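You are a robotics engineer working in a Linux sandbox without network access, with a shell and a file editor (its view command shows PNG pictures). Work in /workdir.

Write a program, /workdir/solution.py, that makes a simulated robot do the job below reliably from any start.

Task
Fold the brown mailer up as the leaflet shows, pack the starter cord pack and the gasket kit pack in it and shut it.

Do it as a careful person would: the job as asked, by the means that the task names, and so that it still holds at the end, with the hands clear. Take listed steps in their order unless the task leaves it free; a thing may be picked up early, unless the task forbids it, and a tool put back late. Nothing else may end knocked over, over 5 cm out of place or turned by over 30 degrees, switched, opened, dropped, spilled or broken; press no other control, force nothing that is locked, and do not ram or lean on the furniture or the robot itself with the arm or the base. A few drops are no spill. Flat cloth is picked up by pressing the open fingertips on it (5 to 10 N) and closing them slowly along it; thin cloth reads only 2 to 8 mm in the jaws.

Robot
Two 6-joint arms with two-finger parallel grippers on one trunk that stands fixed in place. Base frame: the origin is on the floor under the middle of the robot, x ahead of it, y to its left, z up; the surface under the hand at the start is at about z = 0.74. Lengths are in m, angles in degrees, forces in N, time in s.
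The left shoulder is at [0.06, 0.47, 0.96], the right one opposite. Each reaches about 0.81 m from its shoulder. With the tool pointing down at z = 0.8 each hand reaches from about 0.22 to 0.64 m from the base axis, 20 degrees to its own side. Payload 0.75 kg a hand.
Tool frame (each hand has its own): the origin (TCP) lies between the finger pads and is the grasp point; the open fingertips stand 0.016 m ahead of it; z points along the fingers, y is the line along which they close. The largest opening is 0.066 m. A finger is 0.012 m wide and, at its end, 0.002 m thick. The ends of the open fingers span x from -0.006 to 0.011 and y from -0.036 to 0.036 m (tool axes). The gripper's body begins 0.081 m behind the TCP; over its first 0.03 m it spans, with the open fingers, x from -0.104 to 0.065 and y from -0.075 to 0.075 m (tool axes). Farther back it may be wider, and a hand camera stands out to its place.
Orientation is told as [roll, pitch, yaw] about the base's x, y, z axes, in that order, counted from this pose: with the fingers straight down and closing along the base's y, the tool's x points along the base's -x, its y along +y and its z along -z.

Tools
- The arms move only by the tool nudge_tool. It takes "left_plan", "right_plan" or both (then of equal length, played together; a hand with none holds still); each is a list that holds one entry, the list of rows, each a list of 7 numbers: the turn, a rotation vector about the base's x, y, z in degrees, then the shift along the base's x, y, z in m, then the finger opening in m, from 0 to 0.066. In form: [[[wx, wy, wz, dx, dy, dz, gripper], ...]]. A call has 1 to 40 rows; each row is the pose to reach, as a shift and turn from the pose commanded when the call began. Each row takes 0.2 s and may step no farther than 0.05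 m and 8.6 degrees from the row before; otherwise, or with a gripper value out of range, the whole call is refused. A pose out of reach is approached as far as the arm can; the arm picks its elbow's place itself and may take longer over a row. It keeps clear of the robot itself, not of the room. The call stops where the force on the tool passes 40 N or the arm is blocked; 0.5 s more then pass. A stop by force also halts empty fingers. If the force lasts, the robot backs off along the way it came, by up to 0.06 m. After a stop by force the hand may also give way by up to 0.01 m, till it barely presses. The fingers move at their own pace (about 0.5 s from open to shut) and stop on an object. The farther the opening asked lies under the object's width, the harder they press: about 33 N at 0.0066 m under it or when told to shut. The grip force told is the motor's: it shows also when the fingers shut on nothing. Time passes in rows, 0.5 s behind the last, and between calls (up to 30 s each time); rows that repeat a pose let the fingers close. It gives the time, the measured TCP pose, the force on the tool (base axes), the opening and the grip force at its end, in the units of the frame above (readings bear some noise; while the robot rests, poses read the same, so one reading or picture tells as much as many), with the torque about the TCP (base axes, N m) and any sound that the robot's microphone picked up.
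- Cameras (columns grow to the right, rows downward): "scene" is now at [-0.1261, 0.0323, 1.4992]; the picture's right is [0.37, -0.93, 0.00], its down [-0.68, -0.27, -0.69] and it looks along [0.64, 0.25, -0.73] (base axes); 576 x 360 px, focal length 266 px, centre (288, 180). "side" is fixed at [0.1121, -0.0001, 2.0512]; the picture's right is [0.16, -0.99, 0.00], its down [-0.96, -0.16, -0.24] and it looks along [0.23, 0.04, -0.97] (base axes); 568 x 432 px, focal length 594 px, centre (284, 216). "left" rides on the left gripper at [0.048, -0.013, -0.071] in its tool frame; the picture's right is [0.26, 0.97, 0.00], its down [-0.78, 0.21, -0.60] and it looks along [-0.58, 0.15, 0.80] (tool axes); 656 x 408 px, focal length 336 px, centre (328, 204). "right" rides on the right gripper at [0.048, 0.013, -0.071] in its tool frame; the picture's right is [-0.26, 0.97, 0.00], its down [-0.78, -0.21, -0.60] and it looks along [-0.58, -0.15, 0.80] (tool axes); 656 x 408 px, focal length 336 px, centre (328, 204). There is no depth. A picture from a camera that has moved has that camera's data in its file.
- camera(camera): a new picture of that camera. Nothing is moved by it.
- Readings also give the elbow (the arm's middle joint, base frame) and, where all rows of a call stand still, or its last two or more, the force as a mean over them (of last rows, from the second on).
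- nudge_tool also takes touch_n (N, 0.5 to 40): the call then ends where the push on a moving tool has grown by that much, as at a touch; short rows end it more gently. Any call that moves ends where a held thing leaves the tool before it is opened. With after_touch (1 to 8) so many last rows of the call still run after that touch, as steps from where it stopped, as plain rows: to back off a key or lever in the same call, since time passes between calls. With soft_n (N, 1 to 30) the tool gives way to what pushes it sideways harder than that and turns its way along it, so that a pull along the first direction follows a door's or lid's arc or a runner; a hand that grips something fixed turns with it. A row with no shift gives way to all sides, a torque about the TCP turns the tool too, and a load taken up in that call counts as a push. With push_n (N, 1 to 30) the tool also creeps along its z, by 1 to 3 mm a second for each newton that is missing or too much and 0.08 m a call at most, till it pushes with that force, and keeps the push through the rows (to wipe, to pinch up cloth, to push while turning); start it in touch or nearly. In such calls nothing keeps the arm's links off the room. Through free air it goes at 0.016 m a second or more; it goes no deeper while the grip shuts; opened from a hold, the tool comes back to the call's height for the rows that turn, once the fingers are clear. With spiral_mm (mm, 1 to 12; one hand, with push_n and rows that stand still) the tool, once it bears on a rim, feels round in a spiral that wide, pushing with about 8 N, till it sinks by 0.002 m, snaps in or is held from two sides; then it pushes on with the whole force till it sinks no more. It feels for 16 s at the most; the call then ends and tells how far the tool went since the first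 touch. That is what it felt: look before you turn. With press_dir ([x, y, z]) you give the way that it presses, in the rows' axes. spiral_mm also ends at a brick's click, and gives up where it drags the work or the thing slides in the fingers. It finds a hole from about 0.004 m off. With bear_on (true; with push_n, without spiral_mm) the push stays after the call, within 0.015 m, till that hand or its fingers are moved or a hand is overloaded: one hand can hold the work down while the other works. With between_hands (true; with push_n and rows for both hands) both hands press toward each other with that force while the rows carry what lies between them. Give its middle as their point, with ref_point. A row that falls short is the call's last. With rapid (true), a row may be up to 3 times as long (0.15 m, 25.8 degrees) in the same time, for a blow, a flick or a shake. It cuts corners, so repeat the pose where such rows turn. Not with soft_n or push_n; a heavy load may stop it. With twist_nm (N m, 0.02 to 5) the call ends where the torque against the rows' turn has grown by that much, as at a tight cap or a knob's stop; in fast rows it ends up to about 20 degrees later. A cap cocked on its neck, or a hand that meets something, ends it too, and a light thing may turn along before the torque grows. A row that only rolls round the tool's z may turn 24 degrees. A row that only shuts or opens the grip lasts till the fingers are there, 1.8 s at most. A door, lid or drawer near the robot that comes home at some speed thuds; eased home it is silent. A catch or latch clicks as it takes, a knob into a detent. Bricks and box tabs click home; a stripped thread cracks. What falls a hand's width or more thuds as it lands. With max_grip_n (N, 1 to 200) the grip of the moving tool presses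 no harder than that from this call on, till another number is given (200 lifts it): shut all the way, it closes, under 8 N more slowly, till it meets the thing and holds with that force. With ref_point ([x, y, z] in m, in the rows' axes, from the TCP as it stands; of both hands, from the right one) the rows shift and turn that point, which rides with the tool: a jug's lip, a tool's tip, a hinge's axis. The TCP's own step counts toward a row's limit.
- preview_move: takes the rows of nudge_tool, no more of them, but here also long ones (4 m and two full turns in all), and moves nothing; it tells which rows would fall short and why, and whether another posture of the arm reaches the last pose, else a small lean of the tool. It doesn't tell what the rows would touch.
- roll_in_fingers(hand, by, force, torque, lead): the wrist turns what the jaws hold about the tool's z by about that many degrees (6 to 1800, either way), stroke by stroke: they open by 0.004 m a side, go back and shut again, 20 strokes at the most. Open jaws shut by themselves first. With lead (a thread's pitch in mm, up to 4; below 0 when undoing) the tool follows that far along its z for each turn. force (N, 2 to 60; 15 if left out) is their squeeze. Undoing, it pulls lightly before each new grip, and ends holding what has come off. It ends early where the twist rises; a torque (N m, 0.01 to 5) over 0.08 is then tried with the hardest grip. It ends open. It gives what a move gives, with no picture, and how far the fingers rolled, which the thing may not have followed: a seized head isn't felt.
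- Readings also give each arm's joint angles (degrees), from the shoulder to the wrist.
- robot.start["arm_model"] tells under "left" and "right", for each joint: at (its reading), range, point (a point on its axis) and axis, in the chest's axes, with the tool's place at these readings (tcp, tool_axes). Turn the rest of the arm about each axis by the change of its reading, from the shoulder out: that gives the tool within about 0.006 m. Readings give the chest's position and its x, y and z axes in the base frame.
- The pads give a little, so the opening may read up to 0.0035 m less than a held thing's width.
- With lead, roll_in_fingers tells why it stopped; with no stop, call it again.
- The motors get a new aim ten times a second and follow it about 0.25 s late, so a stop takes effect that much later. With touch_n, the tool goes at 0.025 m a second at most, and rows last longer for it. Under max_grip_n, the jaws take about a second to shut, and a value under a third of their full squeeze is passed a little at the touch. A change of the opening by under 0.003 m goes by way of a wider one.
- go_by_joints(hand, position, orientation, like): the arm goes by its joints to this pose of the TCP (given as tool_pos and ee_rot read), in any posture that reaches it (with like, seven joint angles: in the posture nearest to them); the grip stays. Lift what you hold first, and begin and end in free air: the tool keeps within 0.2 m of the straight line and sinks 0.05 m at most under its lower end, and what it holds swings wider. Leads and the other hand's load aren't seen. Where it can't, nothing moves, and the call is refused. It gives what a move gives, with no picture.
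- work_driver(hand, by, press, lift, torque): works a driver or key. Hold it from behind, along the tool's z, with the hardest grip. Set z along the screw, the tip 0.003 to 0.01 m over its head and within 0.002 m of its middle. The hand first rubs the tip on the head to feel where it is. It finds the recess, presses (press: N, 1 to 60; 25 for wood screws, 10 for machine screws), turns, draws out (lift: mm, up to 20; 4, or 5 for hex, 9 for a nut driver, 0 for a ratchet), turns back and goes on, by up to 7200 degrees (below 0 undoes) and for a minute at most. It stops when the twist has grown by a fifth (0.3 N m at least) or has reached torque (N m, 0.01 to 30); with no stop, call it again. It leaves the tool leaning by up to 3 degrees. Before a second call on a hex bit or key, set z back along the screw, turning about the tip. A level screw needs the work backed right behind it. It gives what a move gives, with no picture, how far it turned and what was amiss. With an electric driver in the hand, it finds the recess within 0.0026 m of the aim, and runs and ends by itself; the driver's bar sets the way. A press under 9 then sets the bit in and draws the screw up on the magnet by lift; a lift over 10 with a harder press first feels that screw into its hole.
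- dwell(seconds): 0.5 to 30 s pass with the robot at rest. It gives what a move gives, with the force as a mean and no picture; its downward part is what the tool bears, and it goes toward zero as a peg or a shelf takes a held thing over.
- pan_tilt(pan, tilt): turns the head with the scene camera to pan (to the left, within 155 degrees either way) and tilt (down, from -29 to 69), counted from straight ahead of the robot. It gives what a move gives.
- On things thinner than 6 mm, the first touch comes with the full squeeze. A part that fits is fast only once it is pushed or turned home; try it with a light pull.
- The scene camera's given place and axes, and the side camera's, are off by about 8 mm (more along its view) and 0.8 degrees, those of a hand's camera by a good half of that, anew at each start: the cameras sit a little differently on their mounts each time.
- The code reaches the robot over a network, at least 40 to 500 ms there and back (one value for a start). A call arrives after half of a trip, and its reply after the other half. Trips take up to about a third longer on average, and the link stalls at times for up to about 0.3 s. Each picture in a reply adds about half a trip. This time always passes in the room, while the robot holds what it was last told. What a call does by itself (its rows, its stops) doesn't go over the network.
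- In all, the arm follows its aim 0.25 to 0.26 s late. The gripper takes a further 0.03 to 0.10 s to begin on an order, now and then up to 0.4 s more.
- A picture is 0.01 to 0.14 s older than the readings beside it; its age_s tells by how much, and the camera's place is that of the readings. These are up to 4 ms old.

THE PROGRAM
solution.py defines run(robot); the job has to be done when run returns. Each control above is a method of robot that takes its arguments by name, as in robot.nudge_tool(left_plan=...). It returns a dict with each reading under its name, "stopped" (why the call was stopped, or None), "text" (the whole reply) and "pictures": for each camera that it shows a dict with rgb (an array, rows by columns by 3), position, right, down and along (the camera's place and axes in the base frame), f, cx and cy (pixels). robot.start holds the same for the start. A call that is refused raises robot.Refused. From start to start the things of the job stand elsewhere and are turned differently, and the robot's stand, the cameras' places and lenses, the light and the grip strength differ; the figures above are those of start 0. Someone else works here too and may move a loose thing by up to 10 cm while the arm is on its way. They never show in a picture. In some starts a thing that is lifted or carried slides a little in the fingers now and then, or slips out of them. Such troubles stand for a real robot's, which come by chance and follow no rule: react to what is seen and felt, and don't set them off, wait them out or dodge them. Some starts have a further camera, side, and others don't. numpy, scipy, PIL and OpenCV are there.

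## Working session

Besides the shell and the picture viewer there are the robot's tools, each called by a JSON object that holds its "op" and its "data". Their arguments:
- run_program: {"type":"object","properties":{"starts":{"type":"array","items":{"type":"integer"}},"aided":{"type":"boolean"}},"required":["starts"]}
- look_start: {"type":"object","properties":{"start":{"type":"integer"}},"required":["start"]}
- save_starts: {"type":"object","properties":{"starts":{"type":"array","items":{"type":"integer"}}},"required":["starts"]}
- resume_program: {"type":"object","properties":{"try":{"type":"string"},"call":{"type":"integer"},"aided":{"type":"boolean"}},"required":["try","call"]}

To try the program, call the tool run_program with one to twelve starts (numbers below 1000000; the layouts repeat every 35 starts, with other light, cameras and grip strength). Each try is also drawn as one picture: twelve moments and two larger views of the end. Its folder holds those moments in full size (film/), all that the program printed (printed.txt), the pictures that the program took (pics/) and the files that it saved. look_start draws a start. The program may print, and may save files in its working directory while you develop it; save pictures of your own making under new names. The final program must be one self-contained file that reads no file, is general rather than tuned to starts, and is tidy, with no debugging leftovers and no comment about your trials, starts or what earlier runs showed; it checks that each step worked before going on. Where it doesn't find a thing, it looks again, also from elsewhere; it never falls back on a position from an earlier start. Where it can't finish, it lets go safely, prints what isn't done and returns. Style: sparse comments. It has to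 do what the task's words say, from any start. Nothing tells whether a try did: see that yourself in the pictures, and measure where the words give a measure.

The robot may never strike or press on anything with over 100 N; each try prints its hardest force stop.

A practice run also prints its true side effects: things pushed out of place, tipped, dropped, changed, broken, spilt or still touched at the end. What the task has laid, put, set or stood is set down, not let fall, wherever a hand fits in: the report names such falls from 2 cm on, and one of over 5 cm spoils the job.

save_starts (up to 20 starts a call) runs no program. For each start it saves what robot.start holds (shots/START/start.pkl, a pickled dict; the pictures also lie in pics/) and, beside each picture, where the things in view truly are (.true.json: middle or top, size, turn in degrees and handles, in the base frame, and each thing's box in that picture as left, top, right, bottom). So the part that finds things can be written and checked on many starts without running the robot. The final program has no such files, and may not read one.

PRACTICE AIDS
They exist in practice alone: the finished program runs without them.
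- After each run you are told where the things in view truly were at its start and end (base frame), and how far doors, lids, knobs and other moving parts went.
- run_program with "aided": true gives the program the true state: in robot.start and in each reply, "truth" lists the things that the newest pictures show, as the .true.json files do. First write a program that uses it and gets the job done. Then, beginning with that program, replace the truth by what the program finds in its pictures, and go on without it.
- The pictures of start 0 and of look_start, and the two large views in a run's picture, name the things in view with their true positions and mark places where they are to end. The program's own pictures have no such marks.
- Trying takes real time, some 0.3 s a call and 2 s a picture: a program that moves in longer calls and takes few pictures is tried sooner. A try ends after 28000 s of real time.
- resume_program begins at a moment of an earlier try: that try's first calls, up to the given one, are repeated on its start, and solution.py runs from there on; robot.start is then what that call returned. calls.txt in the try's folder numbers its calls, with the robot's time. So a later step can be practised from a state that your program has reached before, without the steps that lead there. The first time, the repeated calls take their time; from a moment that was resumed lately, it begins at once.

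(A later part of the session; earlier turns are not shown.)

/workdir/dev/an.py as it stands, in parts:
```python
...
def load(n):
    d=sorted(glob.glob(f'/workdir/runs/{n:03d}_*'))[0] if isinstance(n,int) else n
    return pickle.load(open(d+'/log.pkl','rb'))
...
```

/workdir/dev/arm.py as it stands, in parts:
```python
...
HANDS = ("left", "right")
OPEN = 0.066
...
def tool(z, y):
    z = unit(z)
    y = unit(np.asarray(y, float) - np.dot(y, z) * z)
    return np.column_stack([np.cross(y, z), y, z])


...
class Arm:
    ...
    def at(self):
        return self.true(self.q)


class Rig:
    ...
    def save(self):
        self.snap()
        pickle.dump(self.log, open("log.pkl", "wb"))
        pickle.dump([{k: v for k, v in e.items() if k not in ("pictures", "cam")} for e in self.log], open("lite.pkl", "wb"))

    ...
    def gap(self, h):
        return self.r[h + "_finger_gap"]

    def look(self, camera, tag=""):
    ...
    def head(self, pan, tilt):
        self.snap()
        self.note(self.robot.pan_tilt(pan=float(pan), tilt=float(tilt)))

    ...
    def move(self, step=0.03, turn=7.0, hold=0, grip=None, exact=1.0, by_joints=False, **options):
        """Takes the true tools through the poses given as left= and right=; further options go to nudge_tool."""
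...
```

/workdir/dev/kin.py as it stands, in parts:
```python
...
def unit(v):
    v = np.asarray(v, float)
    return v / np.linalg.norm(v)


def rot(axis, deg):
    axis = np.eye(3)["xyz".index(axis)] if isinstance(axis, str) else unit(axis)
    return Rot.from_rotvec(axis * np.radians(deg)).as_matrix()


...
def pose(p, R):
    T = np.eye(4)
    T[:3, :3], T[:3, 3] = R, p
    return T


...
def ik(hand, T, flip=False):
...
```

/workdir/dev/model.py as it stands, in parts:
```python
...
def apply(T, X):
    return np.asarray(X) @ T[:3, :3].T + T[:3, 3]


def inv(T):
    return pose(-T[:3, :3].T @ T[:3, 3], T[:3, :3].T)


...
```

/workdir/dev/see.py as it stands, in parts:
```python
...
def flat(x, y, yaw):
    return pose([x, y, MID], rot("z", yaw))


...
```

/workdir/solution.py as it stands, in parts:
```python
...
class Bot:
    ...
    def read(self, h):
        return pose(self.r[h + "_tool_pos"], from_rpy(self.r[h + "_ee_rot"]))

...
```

```bash
cd /workdir/dev && cat see.py arm.py
```

```text
from scipy.ndimage import map_coordinates
from scipy.optimize import least_squares

TABLE = 0.74
MID = TABLE + THICK / 2
MOUNT = {h: pose([0.048, -0.0128 * s, -0.0712 - 0.0008 * s], Rot.from_matrix(
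    [[0.256 * s, -0.7757, -0.5769], [0.9667, 0.2054 * s, 0.1527 * s], [0, -0.5968, 0.8024]]).as_matrix()) for h, s in SIGN.items()}
FINGER = np.array([[16.5, 19.6, -25], [8.2, 2.4, 15.6], [8.2, 0, 15.6], [-1.5, 0, 15.6], [-21.5, 5.5, -40]]) / 1000
RIM_X, RIM_N, RIM_K = rim_points()
RIM_X[:, 2] = THICK / 2


def flat(x, y, yaw):
    return pose([x, y, MID], rot("z", yaw))


def untwist(T):
    return np.r_[Rot.from_matrix(T[:3, :3]).as_rotvec(), T[:3, 3]]


class View:
    def __init__(self, pic):
        self.f, self.c = pic["f"], np.array([pic["cx"], pic["cy"]]) - 0.5
        self.told = pose(pic["position"], Rot.from_matrix(np.column_stack([pic["right"], pic["down"], pic["along"]])).as_matrix())
        self.rgb = cv2.GaussianBlur(np.asarray(pic["rgb"], np.float32), (0, 0), 0.7)
        self.grey = self.rgb.mean(2)
        self.tan = self.rgb[..., 0] - self.rgb[..., 2]
        self.hidden = np.zeros(self.grey.shape, np.uint8)

    def project(self, Y):
        return Y[..., :2] / np.maximum(Y[..., 2:], 1e-3) * self.f + self.c

    def rays(self, uv):
        return np.column_stack([(uv - self.c) / self.f, np.ones(len(uv))])

    def clear(self, uv, margin=4):
        H, W = self.grey.shape
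        ok = (uv[:, 0] > margin) & (uv[:, 0] < W - margin) & (uv[:, 1] > margin) & (uv[:, 1] < H - margin)
        ok[ok] = self.hidden[uv[ok, 1].astype(int), uv[ok, 0].astype(int)] == 0
        return ok

    def edges(self, image, Y, along, reach):
        """Where the image falls most steeply across the projected edges: points, normals, heights."""
        uv = self.project(Y)
        d = self.project(Y + 1e-4 * along) - uv
        n = np.column_stack([-d[:, 1], d[:, 0]]) / (np.linalg.norm(d, axis=1)[:, None] + 1e-12)
        s = np.arange(-reach - 2, reach + 2.01, 0.5)
        Q = uv[:, None] + s[None, :, None] * n[:, None]
        profile = map_coordinates(image, [Q[..., 1], Q[..., 0]], order=1, mode="nearest")
        fall, s = profile[:, :-4] - profile[:, 4:], s[2:-2]
        i, j = np.arange(len(Y)), (fall * np.exp(-0.5 * (s / reach) ** 2)).argmax(1).clip(2, len(s) - 3)
        w = np.stack([np.maximum(fall[i, j + k] - 0.5 * fall[i, j], 0) for k in range(-2, 3)], 1) + 1e-9
        return uv + (s[j] + 0.5 * (w @ np.arange(-2, 3)) / w.sum(1))[:, None] * n, n, fall[i, j]

    def settle(self, M, X, found, n, scale, prior, start=None):
        """The pose M (camera from thing) that lays the points X on the found edges."""
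        for _ in range(4):
            Y = apply(M, X)
            r = ((found - self.project(Y)) * n).sum(1)
            g = np.column_stack([n, -(n * Y[:, :2]).sum(1) / Y[:, 2]]) * self.f / Y[:, 2:]
            J = np.hstack([np.cross(Y, g), g])
            w = 1 / (1 + (r / scale) ** 2)
            info = J.T @ (J * w[:, None])
            pull = 0 if start is None else prior * untwist(start @ inv(M))
            M = twist(np.linalg.solve(info + np.diag(prior), J.T @ (w * r) + pull)) @ M
        return M, r, info


def finger_edges(gap):
    X, D = [], []
    for s in (1, -1):
        V = (FINGER + [0, gap / 2, 0]) * [1, s, 1]
        for a, b, n in ((0, 1, 24), (2, 3, 8), (3, 4, 24)):
            X.append(V[a] + ((np.arange(n) + 0.5) / n)[:, None] * (V[b] - V[a]))
            D.append(np.tile(s * unit(V[b] - V[a]), (n, 1)))
    return np.vstack(X), np.vstack(D)


def find_mount(hand, views, gap):
    """The hand camera's true place in the tool frame, from the outline of the open fingers."""
    X, D = finger_edges(gap)
    v, dark = views[0], -np.mean([v.grey for v in views], 0)
    start, best = inv(MOUNT[hand]), (-1, None)
    for dx, dy, dz in [(0, 0, 0)] + [0.007 * s * e for e in np.eye(3) for s in (1, -1)]:
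        M = pose([dx, dy, dz], np.eye(3)) @ start
        for reach in (40, 25, 12, 6, 3):
            found, n, height = v.edges(dark, apply(M, X), D @ M[:3, :3].T, reach)
            ok = (height > 12) & (found[:, 0] > 4) & (found[:, 0] < dark.shape[1] - 4) & (found[:, 1] < dark.shape[0] - 4)
            M, r, _ = v.settle(M, X[ok], found[ok], n[ok], 0.25 * reach, np.array([2e4] * 3 + [3e4] * 3), start)
        if (np.abs(r) < 1).sum() > best[0]:
            best = ((np.abs(r) < 1).sum(), M)
    return inv(best[1]), best[0] / len(X)


def finger_hull(gap, s):
    pts = [(8.2, 0, 16), (8.2, 2.4, 16), (-1.5, 0, 16), (-1.5, 2.4, 16), (26, 5, -40), (19, 21, -30), (22, 24, -40),
           (-21.5, 5, -40), (-16, 24, -40), (31, 6, -52), (31, 25, -52), (-26, 6, -52), (-26, 25, -52)]
    return (np.array(pts) / 1000 + [0, gap / 2, 0]) * [1, s, 1]


def hide_fingers(view, mount, gap):
    for s in (1, -1):
        uv = view.project(apply(inv(mount), finger_hull(gap, s)))
        cv2.fillConvexPoly(view.hidden, cv2.convexHull(np.clip(uv, -2e4, 2e4).astype(np.int32)), 1)
    view.hidden = cv2.dilate(view.hidden, np.ones((9, 9), np.uint8))


def fit_flat(view, M, reaches=(12, 6, 4, 3)):
    """Refines M (camera from flat blank) on the blank's rim; gives M, its information and the share of the rim that fits."""
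    along, floor = np.cross([0, 0, 1], RIM_N), 0.18 * np.percentile(view.tan, 97)
    for reach in reaches:
        Y = apply(M, RIM_X)
        seen = (Y[:, 2] > 0.03) & view.clear(view.project(Y))
        if seen.sum() < 20:
            return M, np.zeros((6, 6)), 0.0, 0
        found, n, height = view.edges(view.tan, Y[seen], along[seen] @ M[:3, :3].T, reach)
        ok = (height > floor) & view.clear(found)
        M, r, info = view.settle(M, RIM_X[seen][ok], found[ok], n[ok], 0.2 * reach, np.array([1e3] * 3 + [1e4] * 3))
    good = int((np.abs(r) < 1.5).sum())
    return M, info, good / seen.sum(), good
import pickle
HANDS = ("left", "right")
OPEN = 0.066
STICK = np.array([0.15, 1.02, 0.48, 0.17, 0.24, 0.21])
LIMITS = np.array([(-170, 170), (-100, 68), (20, 175), (-170, 170), (8, 122), (-172, 172)])


class Failed(Exception):
    pass


def between(A, B, t):
    turn = Rot.from_matrix(B[:3, :3] @ A[:3, :3].T).as_rotvec()
    return pose(A[:3, 3] + t * (B[:3, 3] - A[:3, 3]), Rot.from_rotvec(t * turn).as_matrix() @ A[:3, :3])


def apart(A, B):
    return np.linalg.norm(B[:3, 3] - A[:3, 3]), np.degrees(Rot.from_matrix(B[:3, :3] @ A[:3, :3].T).magnitude())


def shift(T, d):
    return pose(T[:3, 3] + d, T[:3, :3])


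def tool(z, y):
    z = unit(z)
    y = unit(np.asarray(y, float) - np.dot(y, z) * z)
    return np.column_stack([np.cross(y, z), y, z])


def sag(q):
    """Degrees by which gravity bends the shoulder and the elbow beyond their command."""
    up, fore = np.sin(np.radians([q[1] + KINK, q[1] + q[2]]))
    return np.array([0, 0.95 * up + 0.35 * fore, 0.33 * fore, 0, 0, 0])


class Arm:
    """One arm: its calibration, and the command that the robot holds for it."""

    def __init__(self, name):
        self.name, self.sign = name, SIGN[name]
        self.errors = np.zeros(12)
        self.mount = MOUNT[name]
        self.stick, self.bias = STICK.copy(), np.zeros(6)
        self.grip = OPEN
        self.cmd = self.aim = self.q = None

    def stand(self, errors=None):
        e, c = self.errors if errors is None else errors, shoulder(self.name)
        R = Rot.from_rotvec(e[6:9]).as_matrix()
        return pose(c - R @ c + e[9:12], R)

    def true(self, q, errors=None):
        e = self.errors if errors is None else errors
        return self.stand(e) @ fk(self.name, q + e[:6])[0]

    def joints_for(self, T):
        q = ik(self.name, inv(self.stand()) @ T)
        return None if q is None else q - self.errors[:6]

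    def reaches(self, T):
        q = self.joints_for(T)
        return q is not None and bool(np.all((q > LIMITS[:, 0]) & (q < LIMITS[:, 1])))

    @property
    def at(self):
        return self.true(self.q)


class Rig:
    def __init__(self, robot):
        self.robot = robot
        self.arms = {h: Arm(h) for h in HANDS}
        self.mem = {}
        self.log = []
        self.note(robot.start)
        for h, a in self.arms.items():
            a.cmd, a.aim = self.told(h), a.at
        self.log = []
        if self.r["time"] > 0:
            import glob
            for f in sorted(glob.glob("/workdir/runs/*/lite.pkl"), reverse=True):
                L = pickle.load(open(f, "rb"))
                hit = [i for i, e in enumerate(L) if e["time"] == self.r["time"] and all(e[h + "_tool_pos"] == self.r[h + "_tool_pos"] for h in HANDS)]
                if hit:
                    k = hit[0]
                    self.log = L[:k + 1]
                    arms, self.mem = pickle.loads(L[k]["state"])
                    for h in HANDS:
                        self.arms[h].__dict__.update(arms[h])
                    print("resumed", f, k + 1)
                    break
            else:
                print("NO RESUME STATE")

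    def snap(self):
        if self.log:
            self.log[-1]["state"] = pickle.dumps(({h: a.__dict__ for h, a in self.arms.items()}, self.mem))

    def save(self):
        self.snap()
        pickle.dump(self.log, open("log.pkl", "wb"))
        pickle.dump([{k: v for k, v in e.items() if k not in ("pictures", "cam")} for e in self.log], open("lite.pkl", "wb"))

    def told(self, h):
        return pose(self.r[h + "_tool_pos"], from_rpy(self.r[h + "_ee_rot"]))

    def note(self, reply):
        self.r = reply
        self.log.append(dict(reply))
        for h, a in self.arms.items():
            read, q = np.delete(reply[h + "_joint angles"], 2), ik(h, self.told(h))
            a.q = q if q is not None and np.abs(q - read).max() < 0.7 else read
        return reply

    def gap(self, h):
        return self.r[h + "_finger_gap"]

    def look(self, camera, tag=""):
        self.snap()
        r = self.robot.camera(camera=camera)
        self.log.append(dict(self.r, **{k: v for k, v in r.items() if k in ("pictures", "truth")}, tag=tag, cam=camera, time=self.r["time"] + 1e-3))
        self.r = dict(self.r, truth=r.get("truth"))
        view = View(r["pictures"][camera])
        if camera in HANDS:
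            hide_fingers(view, self.arms[camera].mount, self.gap(camera))
        return view

    def head(self, pan, tilt):
        self.snap()
        self.note(self.robot.pan_tilt(pan=float(pan), tilt=float(tilt)))

    def jump(self, h, T):
        self.snap()
        a = self.arms[h]
        q = a.joints_for(T)
        C = fk(h, q)[0]
        self.note(self.robot.go_by_joints(hand=h, position=C[:3, 3].tolist(), orientation=to_rpy(C[:3, :3]).tolist(), like=np.insert(q, 2, 0.0).tolist()))
        a.cmd, a.aim = C, T

    def commands(self, h, poses, exact):
        """The poses to command so that the true tool follows the given ones in spite of friction and sag."""
        a, out = self.arms[h], []
        last, way = a.q, np.zeros(6)
        for T in poses:
            q = a.joints_for(T)
            if q is None:
                raise Failed(f"the {h} hand can't reach {np.round(T[:3, 3], 3)}")
            way = np.clip(way + (q - last) / 0.06, -1, 1)
            last = q
            out.append(fk(h, q + exact * way * a.stick - sag(q) - a.bias)[0])
        return out

    def move(self, step=0.03, turn=7.0, hold=0, grip=None, exact=1.0, by_joints=False, **options):
        """Takes the true tools through the poses given as left= and right=; further options go to nudge_tool."""
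        ways = {h: options.pop(h) for h in HANDS if h in options}
        ways = {h: [w] if isinstance(w, np.ndarray) else list(w) for h, w in ways.items()}
        poses = {h: [self.arms[h].aim] for h in ways}
        for k in range(len(next(iter(ways.values())))):
            ends = {h: (poses[h][-1], w[k]) for h, w in ways.items()}
            n = max(1, int(np.ceil(max(max(d / step, t / turn) for d, t in (apart(*e) for e in ends.values())) - 1e-6)))
            for h, (A, B) in ends.items():
                a = self.arms[h]
                if by_joints:
                    qa, qb = a.joints_for(A), a.joints_for(B)
                    poses[h] += [a.true(qa + (qb - qa) * (i + 1) / n) for i in range(n)]
                else:
                    poses[h] += [between(A, B, (i + 1) / n) for i in range(n)]
        poses = {h: p[1:] + p[-1:] * hold for h, p in poses.items()}
        wanted = {h: [self.arms[h].cmd] + self.commands(h, p, exact) for h, p in poses.items()}
        rows = []
        for i in range(len(next(iter(poses.values())))):
            n = int(max(max(d / 0.049, t / 8.4) for d, t in (apart(c[i], c[i + 1]) for c in wanted.values()))) + 1
            rows += [{h: (between(c[i], c[i + 1], (k + 1) / n), poses[h][i]) for h, c in wanted.items()} for k in range(n)]
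        for h, g in (grip or {}).items():
            self.arms[h].grip = g
        for i in range(0, len(rows), 40):
            if self.send(rows[i:i + 40], options):
                return self.r["stopped"]

    def send(self, rows, options):
        self.snap()
        plans = {}
        for h in rows[0]:
            a = self.arms[h]
            plans[h + "_plan"] = [[[*np.degrees(Rot.from_matrix(r[h][0][:3, :3] @ a.cmd[:3, :3].T).as_rotvec()).tolist(),
                                    *(r[h][0][:3, 3] - a.cmd[:3, 3]).tolist(), float(a.grip)] for r in rows]]
        stopped = self.note(self.robot.nudge_tool(**plans, **options))["stopped"]
        if stopped:
            print("STOP", stopped[:110])
        for h in rows[0]:
            a = self.arms[h]
            a.cmd, a.aim = (self.told(h), a.at) if stopped or "push_n" in options or "soft_n" in options else rows[-1][h]
        return stopped


def calibrate(arms, sights, blank):
    """Fits each arm's joint offsets and stand, and the blank's place, to sights of (hand, joints, M, information)."""
    spread = np.r_[3, 2, 3, 8, 3, 5, [0.006] * 3, [0.005] * 3]
    slack = np.diag([0.0012] * 3 + [0.0004] * 3) ** 2
    roots = [np.linalg.cholesky(np.linalg.inv(np.linalg.inv(info + 1e-3 * np.eye(6)) + slack)).T for _, _, _, info in sights]

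    def misses(x):
        B = flat(*x[24:])
        return [L @ untwist(M @ inv(B) @ arms[h].true(q, x[12 * HANDS.index(h):][:12]) @ arms[h].mount) for (h, q, M, _), L in zip(sights, roots)]

    def cost(x):
        return np.concatenate([m / (1 + m @ m / 40) ** 0.25 for m in misses(x)] + [x[:24] / np.tile(spread, 2), (x[24:] - blank) / [0.05, 0.05, 10]])

    x = least_squares(cost, np.r_[arms["left"].errors, arms["right"].errors, blank], x_scale=np.r_[spread, spread, 0.01, 0.01, 2]).x
    for i, h in enumerate(HANDS):
        arms[h].errors = x[12 * i:12 * i + 12]
    return x[24:], np.array([np.linalg.norm(m) for m in misses(x)])
```

```bash
cd /workdir/dev && cat ex.py bot.py e4.py build.sh an.py sheet.py
```

```text
import builtins
_out = open('out.txt', 'w')
def print(*a, **k):
    builtins.print(*a, **k, file=_out, flush=True)
SHORT = {'front wall':'front','back wall':'back','lid':'lid','tuck flap':'tuck'}
for _s,_S in (('left','L'),('right','R')):
    SHORT.update({_s+' front ear':'fear'+_S,_s+' back ear':'bear'+_S,_s+' outer wall':'outer'+_S,_s+' wall top':'top'+_S,_s+' inner wall':'inner'+_S,_s+' lid wing':'wing'+_S})
def angs(r):
    return {SHORT[t['name'][13:]]:t['now'] for t in r.get('truth') or [] if 'now' in t}
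def box(r):
    t=[t for t in r['truth'] if t['name']=='brown mailer'][0]
    return t
def boxT(r):
    t=box(r); return pose([*t['centre'][:2],0.7415],rot('z',t['yaw']+90))
def st(b,h,tag='',keys=None):
    r=b.r; t=box(r); A=angs(r)
    d=(b.read(h)[:3,3]-b.cmd[h][:3,3])*1000
    print(f'#{len(b.log)}',tag,h[0],'tcp',(np.array(r[h+'_tool_pos'])*1000).round(1),'err',d.round(0),'F',np.round(r[h+'_ft_force']),'box',[round(v*1000) for v in t['centre']],round(t['yaw']),t['tilt'] or '',' '.join(f'{k}={v:.0f}' for k,v in sorted(A.items()) if abs(v)>0.7 and (keys is None or k in keys)), r.get('sound') or '')
def at_tip(p,R,gap=0.0,finger=0):
    return pose(np.asarray(p)-R@[0.002,finger*(gap/2+0.001),0.016],R)
def lean(direction,tilt,spin=0):
    d=unit([direction[0],direction[1],0]); t=np.radians(tilt)
    z=d*np.sin(t)+np.array([0,0,-np.cos(t)])
    return tool(z,-d*np.cos(t)-np.array([0,0,np.sin(t)]))@rot('z',spin)

np.set_printoptions(suppress=True,linewidth=200)
def shift(T,d):
    return pose(T[:3,3]+d,T[:3,:3])
def run(robot):
    b = Bot(robot)
    try: go(b,robot)
    finally: b.save()
import pickle
HANDS = ("left", "right")
CAM_AT = {"left": np.array([0.048, -0.013, -0.071]), "right": np.array([0.048, 0.013, -0.071])}


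def between(A, B, t):
    turn = Rot.from_matrix(B[:3, :3] @ A[:3, :3].T).as_rotvec()
    return pose(A[:3, 3] + t * (B[:3, 3] - A[:3, 3]), Rot.from_rotvec(t * turn).as_matrix() @ A[:3, :3])


def gap_of(A, B):
    turn = Rot.from_matrix(B[:3, :3] @ A[:3, :3].T).magnitude()
    return np.linalg.norm(B[:3, 3] - A[:3, 3]), np.degrees(turn)


def tool(z, y):
    z = unit(z)
    y = unit(np.asarray(y, float) - np.dot(y, z) * z)
    return np.column_stack([np.cross(y, z), y, z])


class Bot:
    def __init__(self, robot):
        self.robot = robot
        self.r = robot.start
        self.cmd = {h: self.read(h) for h in HANDS}
        self.grip = {h: (0.0 if self.r[h + "_grasp_force"] > 5 else min(0.066, self.r[h + "_finger_gap"])) for h in HANDS}
        self.log = []
        self.mem = {}
        if self.r["time"] > 0:
            import glob
            for f in sorted(glob.glob("/workdir/runs/*/lite.pkl"), reverse=True):
                L = pickle.load(open(f, "rb"))
                hit = [i for i, e in enumerate(L) if e["time"] == self.r["time"] and all(e[h + "_tool_pos"] == self.r[h + "_tool_pos"] for h in HANDS)]
                if hit:
                    self.log = L[:hit[0] + 1]
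                    e = self.log[-1]
                    self.cmd = {h: e["cmd"][h].copy() for h in HANDS}
                    self.grip = dict(e["grip"])
                    self.mem = pickle.loads(e["mem"])
                    print("resumed", f, hit[0] + 1)
                    break
            else:
                print("NO RESUME STATE")

    def take(self, r, tag=""):
        self.r = r
        self.log.append(dict(r, tag=tag, grip=dict(self.grip), mem=pickle.dumps(self.mem), cmd={h: self.cmd[h].copy() for h in HANDS}))
        return r

    def save(self):
        pickle.dump(self.log, open("log.pkl", "wb"))
        pickle.dump([{k: v for k, v in e.items() if k not in ("pictures", "cam")} for e in self.log], open("lite.pkl", "wb"))

    def read(self, h):
        return pose(self.r[h + "_tool_pos"], from_rpy(self.r[h + "_ee_rot"]))

    def force(self, h):
        return np.array(self.r[h + "_ft_force"])

    def pic(self, cam, tag=""):
        r = self.robot.camera(camera=cam)
        self.log.append(dict(self.r, **{k: v for k, v in r.items() if k in ("pictures", "truth")}, tag=tag, cam=cam, grip=dict(self.grip), mem=pickle.dumps(self.mem), cmd={h: self.cmd[h].copy() for h in HANDS}))
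        self.truth = r.get("truth")
        return r["pictures"][cam]

    def joints(self, h, T):
        q = ik(h, T)
        kw = {} if q is None else {"like": [float(v) for v in np.insert(q, 2, 0.0)]}
        r = self.robot.go_by_joints(hand=h, position=[float(v) for v in T[:3, 3]], orientation=[float(v) for v in to_rpy(T[:3, :3])], **kw)
        self.cmd[h] = T.copy()
        return self.take(r)

    def move(self, step=0.04, turn=8.0, hold=0, grip=None, **kw):
        ways = {h: kw.pop(h) for h in HANDS if h in kw}
        ways = {h: [w] if isinstance(w, np.ndarray) else list(w) for h, w in ways.items()}
        self.grip.update(grip or {})
        rows = {h: [] for h in ways}
        for k in range(len(next(iter(ways.values())))):
            ends = {h: (rows[h][-1] if rows[h] else self.cmd[h], w[k]) for h, w in ways.items()}
            n = max(max(d / step, a / turn) for d, a in (gap_of(*e) for e in ends.values()))
            n = max(1, int(np.ceil(n - 1e-6)))
            for h, e in ends.items():
                rows[h] += [between(*e, (i + 1) / n) for i in range(n)]
        for h in rows:
            rows[h] += [rows[h][-1]] * hold
        for i in range(0, len(next(iter(rows.values()))), 40):
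            plans = {}
            for h in rows:
                C = self.cmd[h]
                plans[h + "_plan"] = [[[float(v) for v in (*np.degrees(Rot.from_matrix(T[:3, :3] @ C[:3, :3].T).as_rotvec()), *(T[:3, 3] - C[:3, 3]), self.grip[h])] for T in rows[h][i:i + 40]]]
            r = self.robot.nudge_tool(**plans, **kw)
            self.r = r
            for h in rows:
                self.cmd[h] = self.read(h) if r["stopped"] or "push_n" in kw or "soft_n" in kw else rows[h][i:i + 40][-1]
            self.take(r)
            if r["stopped"]:
                print("STOP", r["stopped"][:90])
                break
        return self.r

    def show(self, h, tag=""):
        d = (self.read(h)[:3, 3] - self.cmd[h][:3, 3]) * 1000
        e = np.degrees(Rot.from_matrix(self.read(h)[:3, :3] @ self.cmd[h][:3, :3].T).as_rotvec())
        print(tag, h, "t", self.r["time"], "pos", self.r[h + "_tool_pos"], "err", d.round(1), e.round(1), "F", self.r[h + "_ft_force"], "gap", self.r[h + "_finger_gap"])
def go(b,robot):
    rng=np.random.default_rng(1)
    park = {h: pose([0.3, 0.35*SIGN[h], 1.0], DOWN) for h in HANDS}
    for h in HANDS: b.joints(h, park[h])
    b.take(robot.pan_tilt(pan=0, tilt=55)); b.pic('scene'); b.pic('side')
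    B=boxT(robot.start); RX=apply(B,rim_points()[0])
    for h in HANDS:
        s=SIGN[h]
        for i in range(22):
            for tr in range(5000):
                tilt=rng.uniform(0,55); az=np.radians(rng.uniform(-170,0))
                R=lean([np.cos(az),s*np.sin(az)],tilt,rng.uniform(-180,180))
                T=pose([rng.uniform(0.24,0.45),s*rng.uniform(-0.05,0.25),rng.uniform(0.83,0.93)],R)
                q=ik(h,T)
                if q is None or q[2]<40 or abs(q[3])>80 or not 20<q[4]<110 or abs(q[5])>150: continue
                if fk(h,q)[2][0]<0.2: continue
                c=apply(T,CAM_AT[h]); A=R@np.array([[0.26*s,0.97,0],[-0.78,0.21*s,-0.6],[-0.58,0.15*s,0.8]]).T
                Y=(RX-c)@A; u=Y[:,:2]/Y[:,2:]*336
                vis=(Y[:,2]>0.05)&(abs(u[:,0])<320)&(abs(u[:,1])<200)&((u[:,1]<-90)|(abs(u[:,0])<110))
                if vis.sum()>170: break
            qs=[ik(h,b.cmd[h])+(q-ik(h,b.cmd[h]))*t for t in np.linspace(0,1,6)[1:]]
            b.move(**{h:[fk(h,v)[0] for v in qs]},step=0.045,hold=2); b.pic(h,'cal')
            d=rng.normal(size=3)*[0.01,0.01,0.01]
            b.move(**{h:shift(b.cmd[h],d)},step=0.005)
        b.joints(h,park[h])
#!/bin/bash
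cd /workdir/dev; cat "$@" > ../solution.py; python3 -m py_compile ../solution.py
import pickle,cv2,sys,glob
from kin import *
np.set_printoptions(precision=4,suppress=True,linewidth=160)
def load(n):
    d=sorted(glob.glob(f'/workdir/runs/{n:03d}_*'))[0] if isinstance(n,int) else n
    return pickle.load(open(d+'/log.pkl','rb'))
def campose(p): return pose(p['position'],np.column_stack([p['right'],p['down'],p['along']]))
def proj(p,C,X):
    Y=(X-C[:3,3])@C[:3,:3]
    return Y[...,:2]/Y[...,2:]*p['f']+[p['cx']-0.5,p['cy']-0.5]
def rectify(p,C,B,s=2.0,z=0.0015,xr=(-140,300),yr=(-240,240)):
    xs=np.arange(xr[1],xr[0],-1/s)/1000; ys=np.arange(yr[1],yr[0],-1/s)/1000
    X,Y=np.meshgrid(xs,ys,indexing='ij')
    P=np.stack([X,Y,0*X+z],-1)@B[:3,:3].T+B[:3,3]
    uv=proj(p,C,P).astype(np.float32)
    return cv2.remap(p['rgb'][:,:,::-1].copy(),uv[...,0],uv[...,1],cv2.INTER_CUBIC)
import sys,glob,cv2,numpy as np,os
def sheet(ims,cols=3,w=600,out='/tmp/m.png',labels=None):
    h=int(w*408/656); T=[]
    for i,im in enumerate(ims):
        s=min(w/im.shape[1],h/im.shape[0]); im=cv2.resize(im,None,fx=s,fy=s,interpolation=cv2.INTER_AREA if s<1 else cv2.INTER_CUBIC)
        t=np.zeros((h,w,3),np.uint8); t[:min(h,im.shape[0]),:min(w,im.shape[1])]=im[:h,:w]
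        if labels: cv2.putText(t,labels[i],(4,16),0,0.5,(0,0,0),3); cv2.putText(t,labels[i],(4,16),0,0.5,(0,255,255),1)
        T.append(t)
    while len(T)%cols: T.append(np.zeros((h,w,3),np.uint8))
    cv2.imwrite(out,np.vstack([np.hstack(T[i:i+cols]) for i in range(0,len(T),cols)]))
if __name__=='__main__':
    fs=sys.argv[3:]
    sheet([cv2.imread(f) for f in fs],int(sys.argv[1]),int(sys.argv[2]),labels=[os.path.basename(f) for f in fs])
```

```bash
cd /workdir && ls; ls start0/pics; ls runs; ls shots/4 shots/4/pics; cat shots/4/pics/000_side.true.json | head -c 5000
```

```text
__pycache__
dev
pics
runs
shots
solution.py
start0
000_left.json
000_left.png
000_right.json
000_right.png
000_scene.json
000_scene.png
000_side.json
000_side.png
003_start0
004_start0
005_start0
006_start4
007_start4
008_start4
009_start2
009_start4
shots/4:
pics
start.pkl

shots/4/pics:
000_left.json
000_left.png
000_left.true.json
000_right.json
000_right.png
000_right.true.json
000_scene.json
000_scene.png
000_scene.true.json
000_side.json
000_side.png
000_side.true.json
{"time_s": 0.0, "things": [{"name": "brown mailer", "centre": [0.304, -0.021, 0.741], "size": [0.186, 0.113, 0.003], "yaw": -88.0, "tilt": 0, "foot_top_z": [0.74, 0.743], "box": [268, 174, 339, 253]}, {"name": "starter cord pack", "centre": [0.364, 0.355, 0.749], "size": [0.09, 0.052, 0.019], "yaw": -8.0, "tilt": 0, "foot_top_z": [0.74, 0.759], "box": [186, 302, 218, 342]}, {"name": "brown mailer inside", "top": [0.308, -0.021, 0.743], "size": [0.142, 0.086], "yaw": -88.0}, {"name": "gasket kit pack", "centre": [0.498, -0.245, 0.749], "size": [0.076, 0.05, 0.018], "yaw": 27.0, "tilt": 0, "foot_top_z": [0.74, 0.758], "box": [274, 102, 293, 122]}, {"name": "brown mailer left back ear", "centre": [0.386, 0.097, 0.741], "handles":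 [[0.381, 0.117, 0.741]], "moves": "turns", "axis": [1.0, 0.04, 0.0], "pivot": [0.389, 0.073, 0.741], "now": 0.0, "shut_open": [90.0, 0.0], "box": [245, 221, 268, 246]}, {"name": "brown mailer left inner wall", "centre": [0.296, 0.173, 0.741], "handles": [[0.295, 0.196, 0.741]], "moves": "turns", "axis": [1.0, 0.04, 0.0], "pivot": [0.297, 0.142, 0.741], "now": 0.0, "shut_open": [90.0, 0.0], "box": [254, 256, 291, 295]}, {"name": "brown mailer left wall top", "centre": [0.297, 0.139, 0.741], "moves": "turns", "axis": [1.0, 0.04, 0.0], "pivot": [0.298, 0.135, 0.741], "now": 0.0, "shut_open": [90.0, 0.0], "box": [257, 254, 292, 275]}, {"name": "brown mailer left outer wall", "centre": [0.299, 0.104, 0.741], "moves": "turns", "axis": [1.0, 0.04, 0.0], "pivot": [0.3, 0.072, 0.741], "now": -0.0, "shut_open": [90.0, 0.0], "box": [258, 232, 305, 274]}, {"name": "brown mailer left lid wing", "centre": [0.474, 0.091, 0.741], "handles": [[0.485, 0.115, 0.741]], "moves": "turns", "axis": [1.0, 0.04, 0.0], "pivot": [0.473, 0.068, 0.741], "now": 0.0, "shut_open": [90.0, 0.0], "box": [215, 199, 243, 215]}, {"name": "brown mailer right outer wall", "centre": [0.309, -0.146, 0.741], "moves": "turns", "axis": [-1.0, -0.04, 0.0], "pivot": [0.308, -0.114, 0.741], "now": -0.0, "shut_open": [90.0, 0.0], "box": [303, 155, 350, 194]}, {"name": "brown mailer right front ear", "centre": [0.222, -0.14, 0.741], "handles": [[0.227, -0.159, 0.741]], "moves": "turns", "axis": [-1.0, -0.04, 0.0], "pivot": [0.219, -0.115, 0.741], "now": -0.0, "shut_open": [90.0, 0.0], "box": [339, 181, 362, 206]}, {"name": "brown mailer left front ear", "centre": [0.213, 0.09, 0.741], "handles": [[0.216, 0.11, 0.741]], "moves": "turns", "axis": [1.0, 0.04, 0.0], "pivot": [0.212, 0.065, 0.741], "now": -0.0, "shut_open":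 [90.0, 0.0], "box": [298, 253, 326, 278]}, {"name": "brown mailer front wall", "centre": [0.217, -0.025, 0.741], "moves": "turns", "axis": [-0.04, 1.0, 0.0], "pivot": [0.248, -0.023, 0.741], "now": 0.0, "shut_open": [90.0, 0.0], "box": [306, 195, 358, 263]}, {"name": "brown mailer back wall", "centre": [0.392, -0.017, 0.741], "moves": "turns", "axis": [0.04, -1.0, 0.0], "pivot": [0.361, -0.019, 0.741], "now": -0.0, "shut_open": [90.0, 0.0], "box": [251, 165, 302, 231]}, {"name": "brown mailer right wall top", "centre": [0.311, -0.181, 0.741], "moves": "turns", "axis": [-1.0, -0.04, 0.0], "pivot": [0.311, -0.177, 0.741], "now": 0.0, "shut_open": [90.0, 0.0]}, {"name": "brown mailer right back ear", "centre": [0.396, -0.132, 0.741], "handles": [[0.393, -0.152, 0.741]], "moves": "turns", "axis": [-1.0, -0.04, 0.0], "pivot": [0.397, -0.107, 0.741], "now": 0.0, "shut_open": [90.0, 0.0], "box": [283, 152, 310, 175]}]}
```

View /workdir/start0/pics/000_side.png

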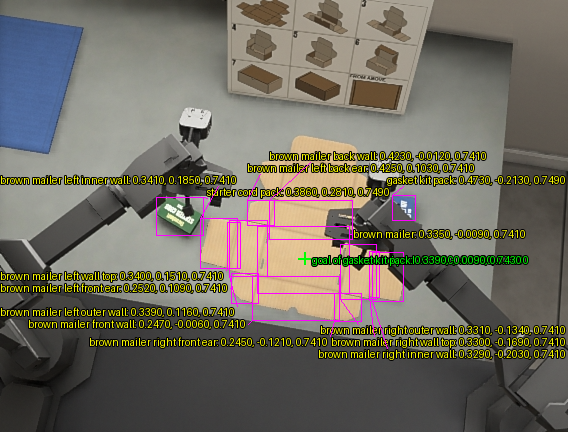

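View /workdir/start0/pics/000_scene.png

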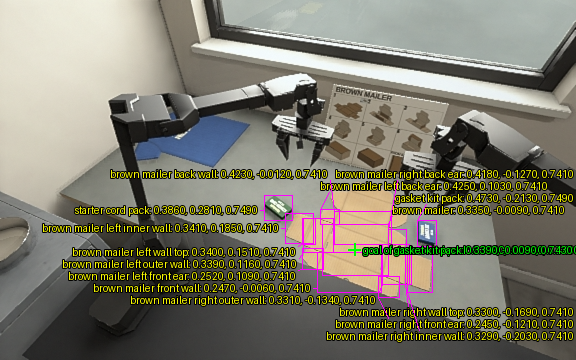

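```bash
cd /workdir && ls runs/008_start4 runs/008_start4/film; cat runs/008_start4/calls.txt | head -20
```

```text
runs/008_start4:
calls.txt
film
film.png
lite.pkl
log.pkl
out.txt
pics
printed.txt
solution.py

runs/008_start4/film:
00_0s.png
01_5s.png
02_16s.png
03_22s.png
04_27s.png
05_34s.png
06_46s.png
07_51s.png
08_57s.png
09_63s.png
10_75s.png
11_77s.png
1 1.7 s go_by_joints
2 3.6 s go_by_joints
3 4.9 s pan_tilt
4 5.2 s camera
5 7.7 s nudge_tool
6 10.6 s nudge_tool
7 11.6 s go_by_joints
8 14.2 s nudge_tool
9 15.9 s nudge_tool
10 17.9 s nudge_tool
11 19.1 s nudge_tool
12 20.3 s nudge_tool
13 21.6 s nudge_tool
14 21.8 s camera
15 23.1 s nudge_tool
16 24.3 s nudge_tool
17 25.7 s nudge_tool
18 26.9 s nudge_tool
19 28.0 s nudge_tool
20 29.8 s nudge_tool
```

View /workdir/runs/008_start4/film.png

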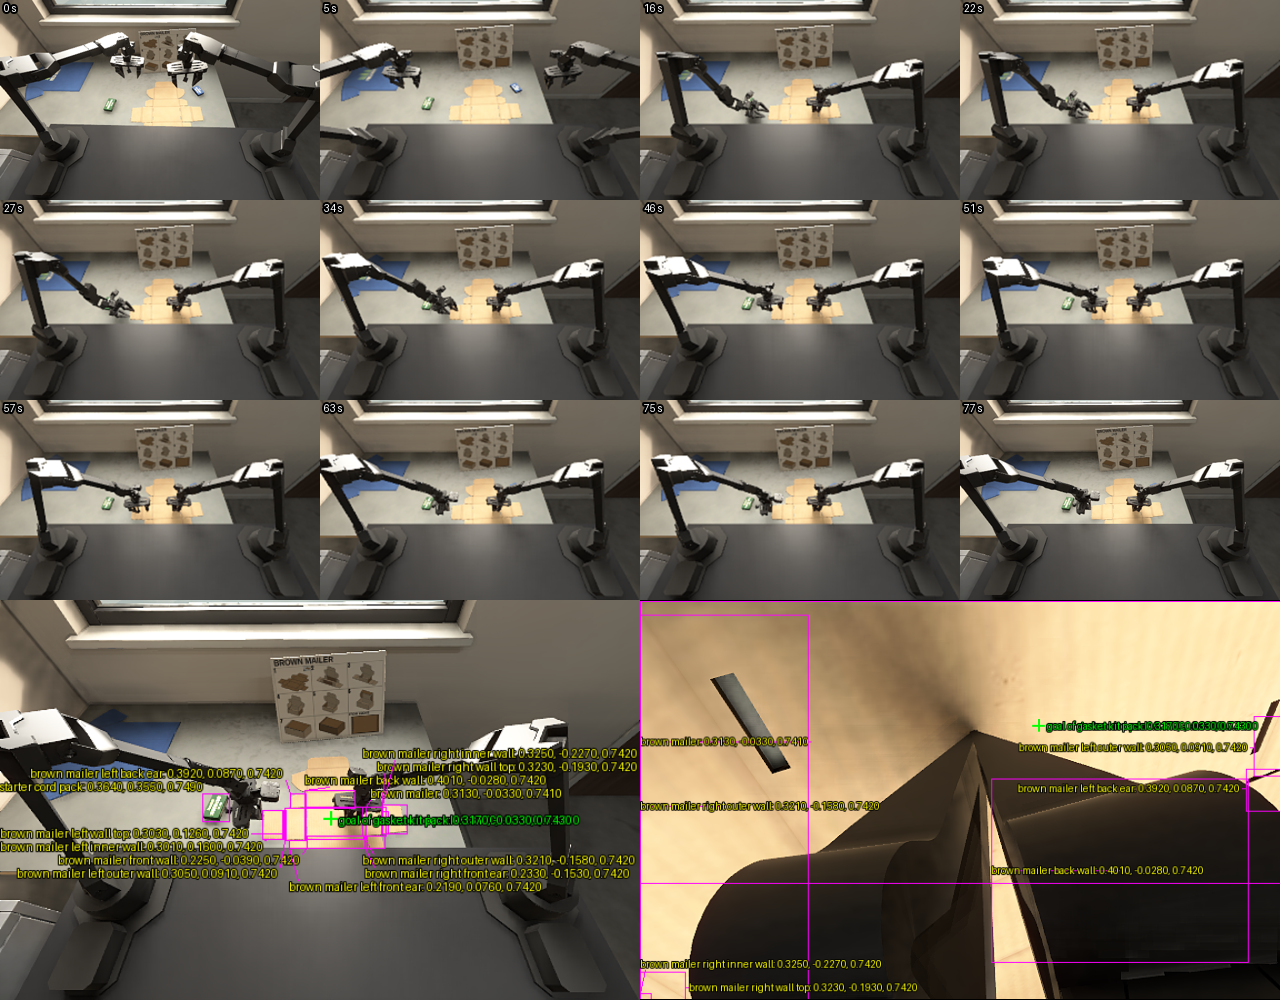

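```bash
cd /workdir/dev && python3 - <<'E'
s=open('arm.py').read()
s=s.replace("np.array([0, 0.95 * up + 0.35 * fore, 0.33 * fore, 0, 0, 0])","np.array([0, 0.38 + 0.95 * up + 0.35 * fore, 0.33 * fore, -0.15, 0, 0])")
open('arm.py','w').write(s)
E
cat t10.py | head -50
cat > ex.py <<'E'

import builtins
_out = open('out.txt', 'w')
def print(*a, **k):
    builtins.print(*a, **k, file=_out, flush=True)
SHORT = {'front wall':'front','back wall':'back','lid':'lid','tuck flap':'tuck'}
for _s,_S in (('left','L'),('right','R')):
    SHORT.update({_s+' front ear':'fear'+_S,_s+' back ear':'bear'+_S,_s+' outer wall':'outer'+_S,_s+' wall top':'top'+_S,_s+' inner wall':'inner'+_S,_s+' lid wing':'wing'+_S})
def angs(r):
    return {SHORT.get(t['name'][13:],t['name']):t['now'] for t in r.get('truth') or [] if 'now' in t}
def tbox(r):
    t=[t for t in r.get('truth') or [] if t['name']=='brown mailer']
    return t[0] if t else None
def boxT(r):
    t=tbox(r); return pose([*t['centre'][:2],0.7415],rot('z',t['yaw']+90))
def st(b,h,tag='',keys=None,finger=0):
    r=b.r; t=tbox(r); A=angs(r); a=b.arms[h]
    d=(a.at[:3,3]-a.aim[:3,3])*1000
    B=b.mem.get('B',np.eye(4)); tip=apply(inv(B)@a.at,[0.003,finger*(b.gap(h)/2+0.001),0.0156])*1000+[0,0,1.5]
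    print(f'#{len(b.log)}',tag,h[0],'tip',tip.round(1),'err',d.round(0),'F',np.round(r[h+'_ft_force']),'g%.0f'%(b.gap(h)*1000),'box',t and ([round(v*1000) for v in t['centre']],round(t['yaw']+90),t['tilt'] or ''),' '.join(f'{k}={v:.0f}' for k,v in sorted(A.items()) if abs(v)>0.7 and (keys is None or k in keys)), r.get('sound') or '')
def at_tip(p,R,gap=0.0,finger=0):
    return pose(np.asarray(p)-R@[0.0033,finger*(gap/2+0.001),0.0156],R)
def lean(direction,tilt,spin=0):
    d=unit([direction[0],direction[1],0]); t=np.radians(tilt)
    z=d*np.sin(t)+np.array([0,0,-np.cos(t)])
    return tool(z,-d*np.cos(t)-np.array([0,0,np.sin(t)]))@rot('z',spin)
def mm(*v): return np.array(v,float)/1000
def loadcal(b,n):
    c,blank,b0=pickle.load(open(f'/workdir/dev/cal_{n}.pkl','rb'))
    for h in HANDS:
        a=b.arms[h]; a.errors,a.mount=c[h]; a.aim=a.at
    b.mem['B']=flat(*blank)
np.set_printoptions(suppress=True,linewidth=200)
def run(robot):
    b = Rig(robot)
    try: go(b,robot)
    finally: b.save()
E
cat > e5.py <<'E'
def go(b,robot):
    loadcal(b,4); B=b.mem['B']; print(B[:3,3])
    L,Rr=b.arms['left'],b.arms['right']
    P=lambda x,y,z: apply(B,mm(x,y,z-1.5))
    b.head(0,55); b.look('side')
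    Rh=lean([0.2,1],30,180)
    b.move(right=at_tip(P(25,10,60),Rh),grip={'right':0},by_joints=True,step=0.045)
    b.move(right=at_tip(P(25,10,15),Rh)); st(b,'right','above')
    b.move(right=at_tip(P(25,10,-8),Rh),touch_n=4); st(b,'right','touch')
    b.move(right=Rr.aim,hold=4,push_n=18,press_dir=[0,0,-1],bear_on=True,exact=0); st(b,'right','hold')
    R=lean(B[:3,:3]@[0,-1,0],45)
    T=lambda y,z: at_tip(P(82,y,z),R,OPEN,1)
    b.move(left=T(152,60),by_joints=True,step=0.045)
    b.move(left=T(152,12)); st(b,'left','above',finger=1)
    b.move(left=T(152,-8),touch_n=4); st(b,'left','touch',finger=1)
    z0=(apply(inv(B)@L.at,[0.0033,0.034,0.0156])[2]*1000+1.5); print('z0',z0)
    b.move(left=T(138,z0),step=0.003,exact=0,push_n=2,press_dir=[0,0,-1]); st(b,'left','slid',finger=1)
    b.look('left')
    for a in (5,10,20,30):
        r=48.5
        b.move(left=T(90+r*np.cos(np.radians(a)),z0+r*np.sin(np.radians(a))),step=0.003); st(b,'left',f'arc{a}',finger=1)
    b.look('left')
    b.move(left=T(160,35)); st(b,'left','off',finger=1)
    b.look('left'); b.look('side')
    robot.dwell(seconds=3)
E
./build.sh kin.py model.py see.py arm.py ex.py e5.py
python3 - <<'E'
import numpy as np
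exec(open('/workdir/solution.py').read().replace("open('out.txt', 'w')","__import__('sys').stdout"))
print(ik('right',at_tip([.33,-.01,.75],lean([0.2,1],30,180))),ik('right',at_tip([.33,-.01,.75],lean([0.2,1],30,0))))
print(ik('left',at_tip([.38,.13,.75],lean([0,-1],45),.066,1)))
E
```

```text
from an import *
for f in ('model.py','see.py','arm.py'): exec(open(f).read())
import time
O=pickle.load(open('/tmp/obs.pkl','rb'))
for d in ['../runs/009_start4','../runs/009_start2']:
    arms={h:Arm(h) for h in HANDS}; S={}
    for h in HANDS:
        arms[h].mount=O[d,h][0][1]; B=O[d,h][0][2]; S[h]=[]
        for e,m,B,b in O[d,h]:
            if b[2]<0.6: continue
            v=View(e['pictures'][h]); hide_fingers(v,m,0.066); M,info,sh,g=fit_flat(v,b[0],(4,3))
            S[h].append((h,ik(h,pose(e[h+'_tool_pos'],from_rpy(e[h+'_ee_rot']))),M,info))
    b0=np.r_[B[:2,3],np.degrees(np.arctan2(B[1,0],B[0,0]))]
    for n in (22,4,6):
        for a in arms.values(): a.errors=np.zeros(12)
        t=time.time(); bl,ms=calibrate(arms,S['left'][:n]+S['right'][:n],b0); t=time.time()-t
        print(d,n,'blank',(bl-b0).round(4),'miss',np.percentile(ms,[50,90,100]).round(1),'t',round(t,2))
        for h in HANDS:
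            er=np.array([(inv(flat(*bl))@arms[h].true(q))[:3,3]-(inv(M)@inv(arms[h].mount))[:3,3] for _,q,M,_ in S[h]])*1000
            print('   ',h,arms[h].errors[:6].round(1),np.degrees(arms[h].errors[6:9]).round(1),(arms[h].errors[9:]*1000).round(1),'tip err med',np.median(abs(er),0).round(1),'max',abs(er).max(0).round(1))
        if n==22: pickle.dump(({h:(a.errors,a.mount) for h,a in arms.items()},bl,b0),open(f'cal_{d[-1]}.pkl','wb'))
    # sag model
    L=[e for e in load(d) if 'cam' not in e]
    for h in HANDS:
        r=[]
        for a,e in zip(L,L[1:]):
            if np.allclose(a['cmd'][h],e['cmd'][h]): continue
            q=ik(h,pose(e[h+'_tool_pos'],from_rpy(e[h+'_ee_rot']))); qc=ik(h,e['cmd'][h]); q0=ik(h,pose(a[h+'_tool_pos'],from_rpy(a[h+'_ee_rot'])))
            x=q-qc-sag(q)+STICK*np.sign(q-q0); x[abs(q-q0)<0.6]=np.nan; r.append(x)
        print(h,np.nanmedian(r,0).round(2),np.nanstd(r,0).round(2))
[54.51705568 38.17179817 99.5743816  39.92069946 18.60583656 30.3432035 ] [  55.31634234   37.83789229  100.29372921   40.02158943   17.96646638 -149.13807708]
[ 33.20345153  34.11308347 111.72498344  82.61775664  36.62703548 -38.04321851]
```

{"op": "run_program", "data": {"starts": [4], "aided": true}}

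```text
start 4: the program ran to its end; ended at 30 s after 20 calls; force stops 1, the hardest at 40 N; side effects: none; picture: runs/010_start4/film.png
truly, at the start (base frame, m): brown mailer middle [0.304, -0.021, 0.741], turned -88.0 degrees; starter cord pack middle [0.364, 0.355, 0.749], turned -8.0 degrees; brown mailer inside top [0.308, -0.021, 0.743], turned -88.0 degrees; gasket kit pack middle [0.498, -0.245, 0.749], turned 27.0 degrees; brown mailer left back ear middle [0.386, 0.097, 0.741], turned to 0.0 degrees (shut 90.0, open 0.0); brown mailer left inner wall middle [0.296, 0.173, 0.741], turned to 0.0 degrees (shut 90.0, open 0.0); brown mailer left wall top middle [0.297, 0.139, 0.741], turned to 0.0 degrees (shut 90.0, open 0.0); brown mailer left outer wall middle [0.299, 0.104, 0.741], turned to -0.0 degrees (shut 90.0, open 0.0); brown mailer left lid wing middle [0.474, 0.091, 0.741], turned to 0.0 degrees (shut 90.0, open 0.0); brown mailer right outer wall middle [0.309, -0.146, 0.741], turned to -0.0 degrees (shut 90.0, open 0.0); brown mailer right front ear middle [0.222, -0.14, 0.741], turned to -0.0 degrees (shut 90.0, open 0.0); brown mailer left front ear middle [0.213, 0.09, 0.741], turned to -0.0 degrees (shut 90.0, open 0.0); brown mailer front wall middle [0.217, -0.025, 0.741], turned to 0.0 degrees (shut 90.0, open 0.0); brown mailer back wall middle [0.392, -0.017, 0.741], turned to -0.0 degrees (shut 90.0, open 0.0); brown mailer right wall top middle [0.311, -0.181, 0.741], turned to 0.0 degrees (shut 90.0, open 0.0); brown mailer right back ear middle [0.396, -0.132, 0.741], turned to 0.0 degrees (shut 90.0, open 0.0)
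truly, at the end (base frame, m): brown mailer middle [0.313, -0.016, 0.741], turned -92.0 degrees; starter cord pack middle [0.364, 0.355, 0.749], turned -8.0 degrees; brown mailer inside top [0.317, -0.016, 0.743], turned -92.0 degrees; gasket kit pack middle [0.498, -0.245, 0.749], turned 27.0 degrees; brown mailer back wall middle [0.401, -0.018, 0.742], turned to 0.0 degrees (shut 90.0, open 0.0); brown mailer left back ear middle [0.403, 0.096, 0.745], turned to 7.1 degrees (shut 90.0, open 0.0); brown mailer left wall top middle [0.318, 0.144, 0.742], turned to -0.0 degrees (shut 90.0, open 0.0); brown mailer left outer wall middle [0.317, 0.109, 0.742], turned to 0.1 degrees (shut 90.0, open 0.0); brown mailer left inner wall middle [0.319, 0.178, 0.742], turned to -0.0 degrees (shut 90.0, open 0.0); brown mailer front wall middle [0.225, -0.013, 0.742], turned to 0.1 degrees (shut 90.0, open 0.0); brown mailer right back ear middle [0.396, -0.133, 0.742], turned to 0.0 degrees (shut 90.0, open 0.0); brown mailer left lid wing middle [0.491, 0.084, 0.742], turned to 0.1 degrees (shut 90.0, open 0.0); brown mailer right outer wall middle [0.309, -0.141, 0.742], turned to 0.5 degrees (shut 90.0, open 0.0); brown mailer lid middle [0.487, -0.021, 0.742], turned to -0.0 degrees (shut 90.0, open 0.0); brown mailer left front ear middle [0.23, 0.102, 0.742], turned to 0.1 degrees (shut 90.0, open 0.0); brown mailer right front ear middle [0.222, -0.128, 0.742], turned to 0.0 degrees (shut 90.0, open 0.0)
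truly, parts that move: brown mailer left back ear turns from 90 (shut) to 0 (open) degrees: 0 at the start, 0 to 9.7 on the way, 7.1 at the end; brown mailer left inner wall turns from 90 (shut) to 0 (open) degrees: 0 at the start, 0 to 0 on the way, -0 at the end; brown mailer left wall top turns from 90 (shut) to 0 (open) degrees: 0 at the start, 0 to 0 on the way, -0 at the end; brown mailer left outer wall turns from 90 (shut) to 0 (open) degrees: -0 at the start, -0 to 0.1 on the way, 0.1 at the end; brown mailer left lid wing turns from 90 (shut) to 0 (open) degrees: 0 at the start, 0 to 0.1 on the way, 0.1 at the end; brown mailer right outer wall turns from 90 (shut) to 0 (open) degrees: -0 at the start, -0 to 0.6 on the way, 0.5 at the end; brown mailer right front ear turns from 90 (shut) to 0 (open) degrees: -0 at the start, -0 to -0 on the way, 0 at the end; brown mailer left front ear turns from 90 (shut) to 0 (open) degrees: -0 at the start, -0 to 0.1 on the way, 0.1 at the end
```

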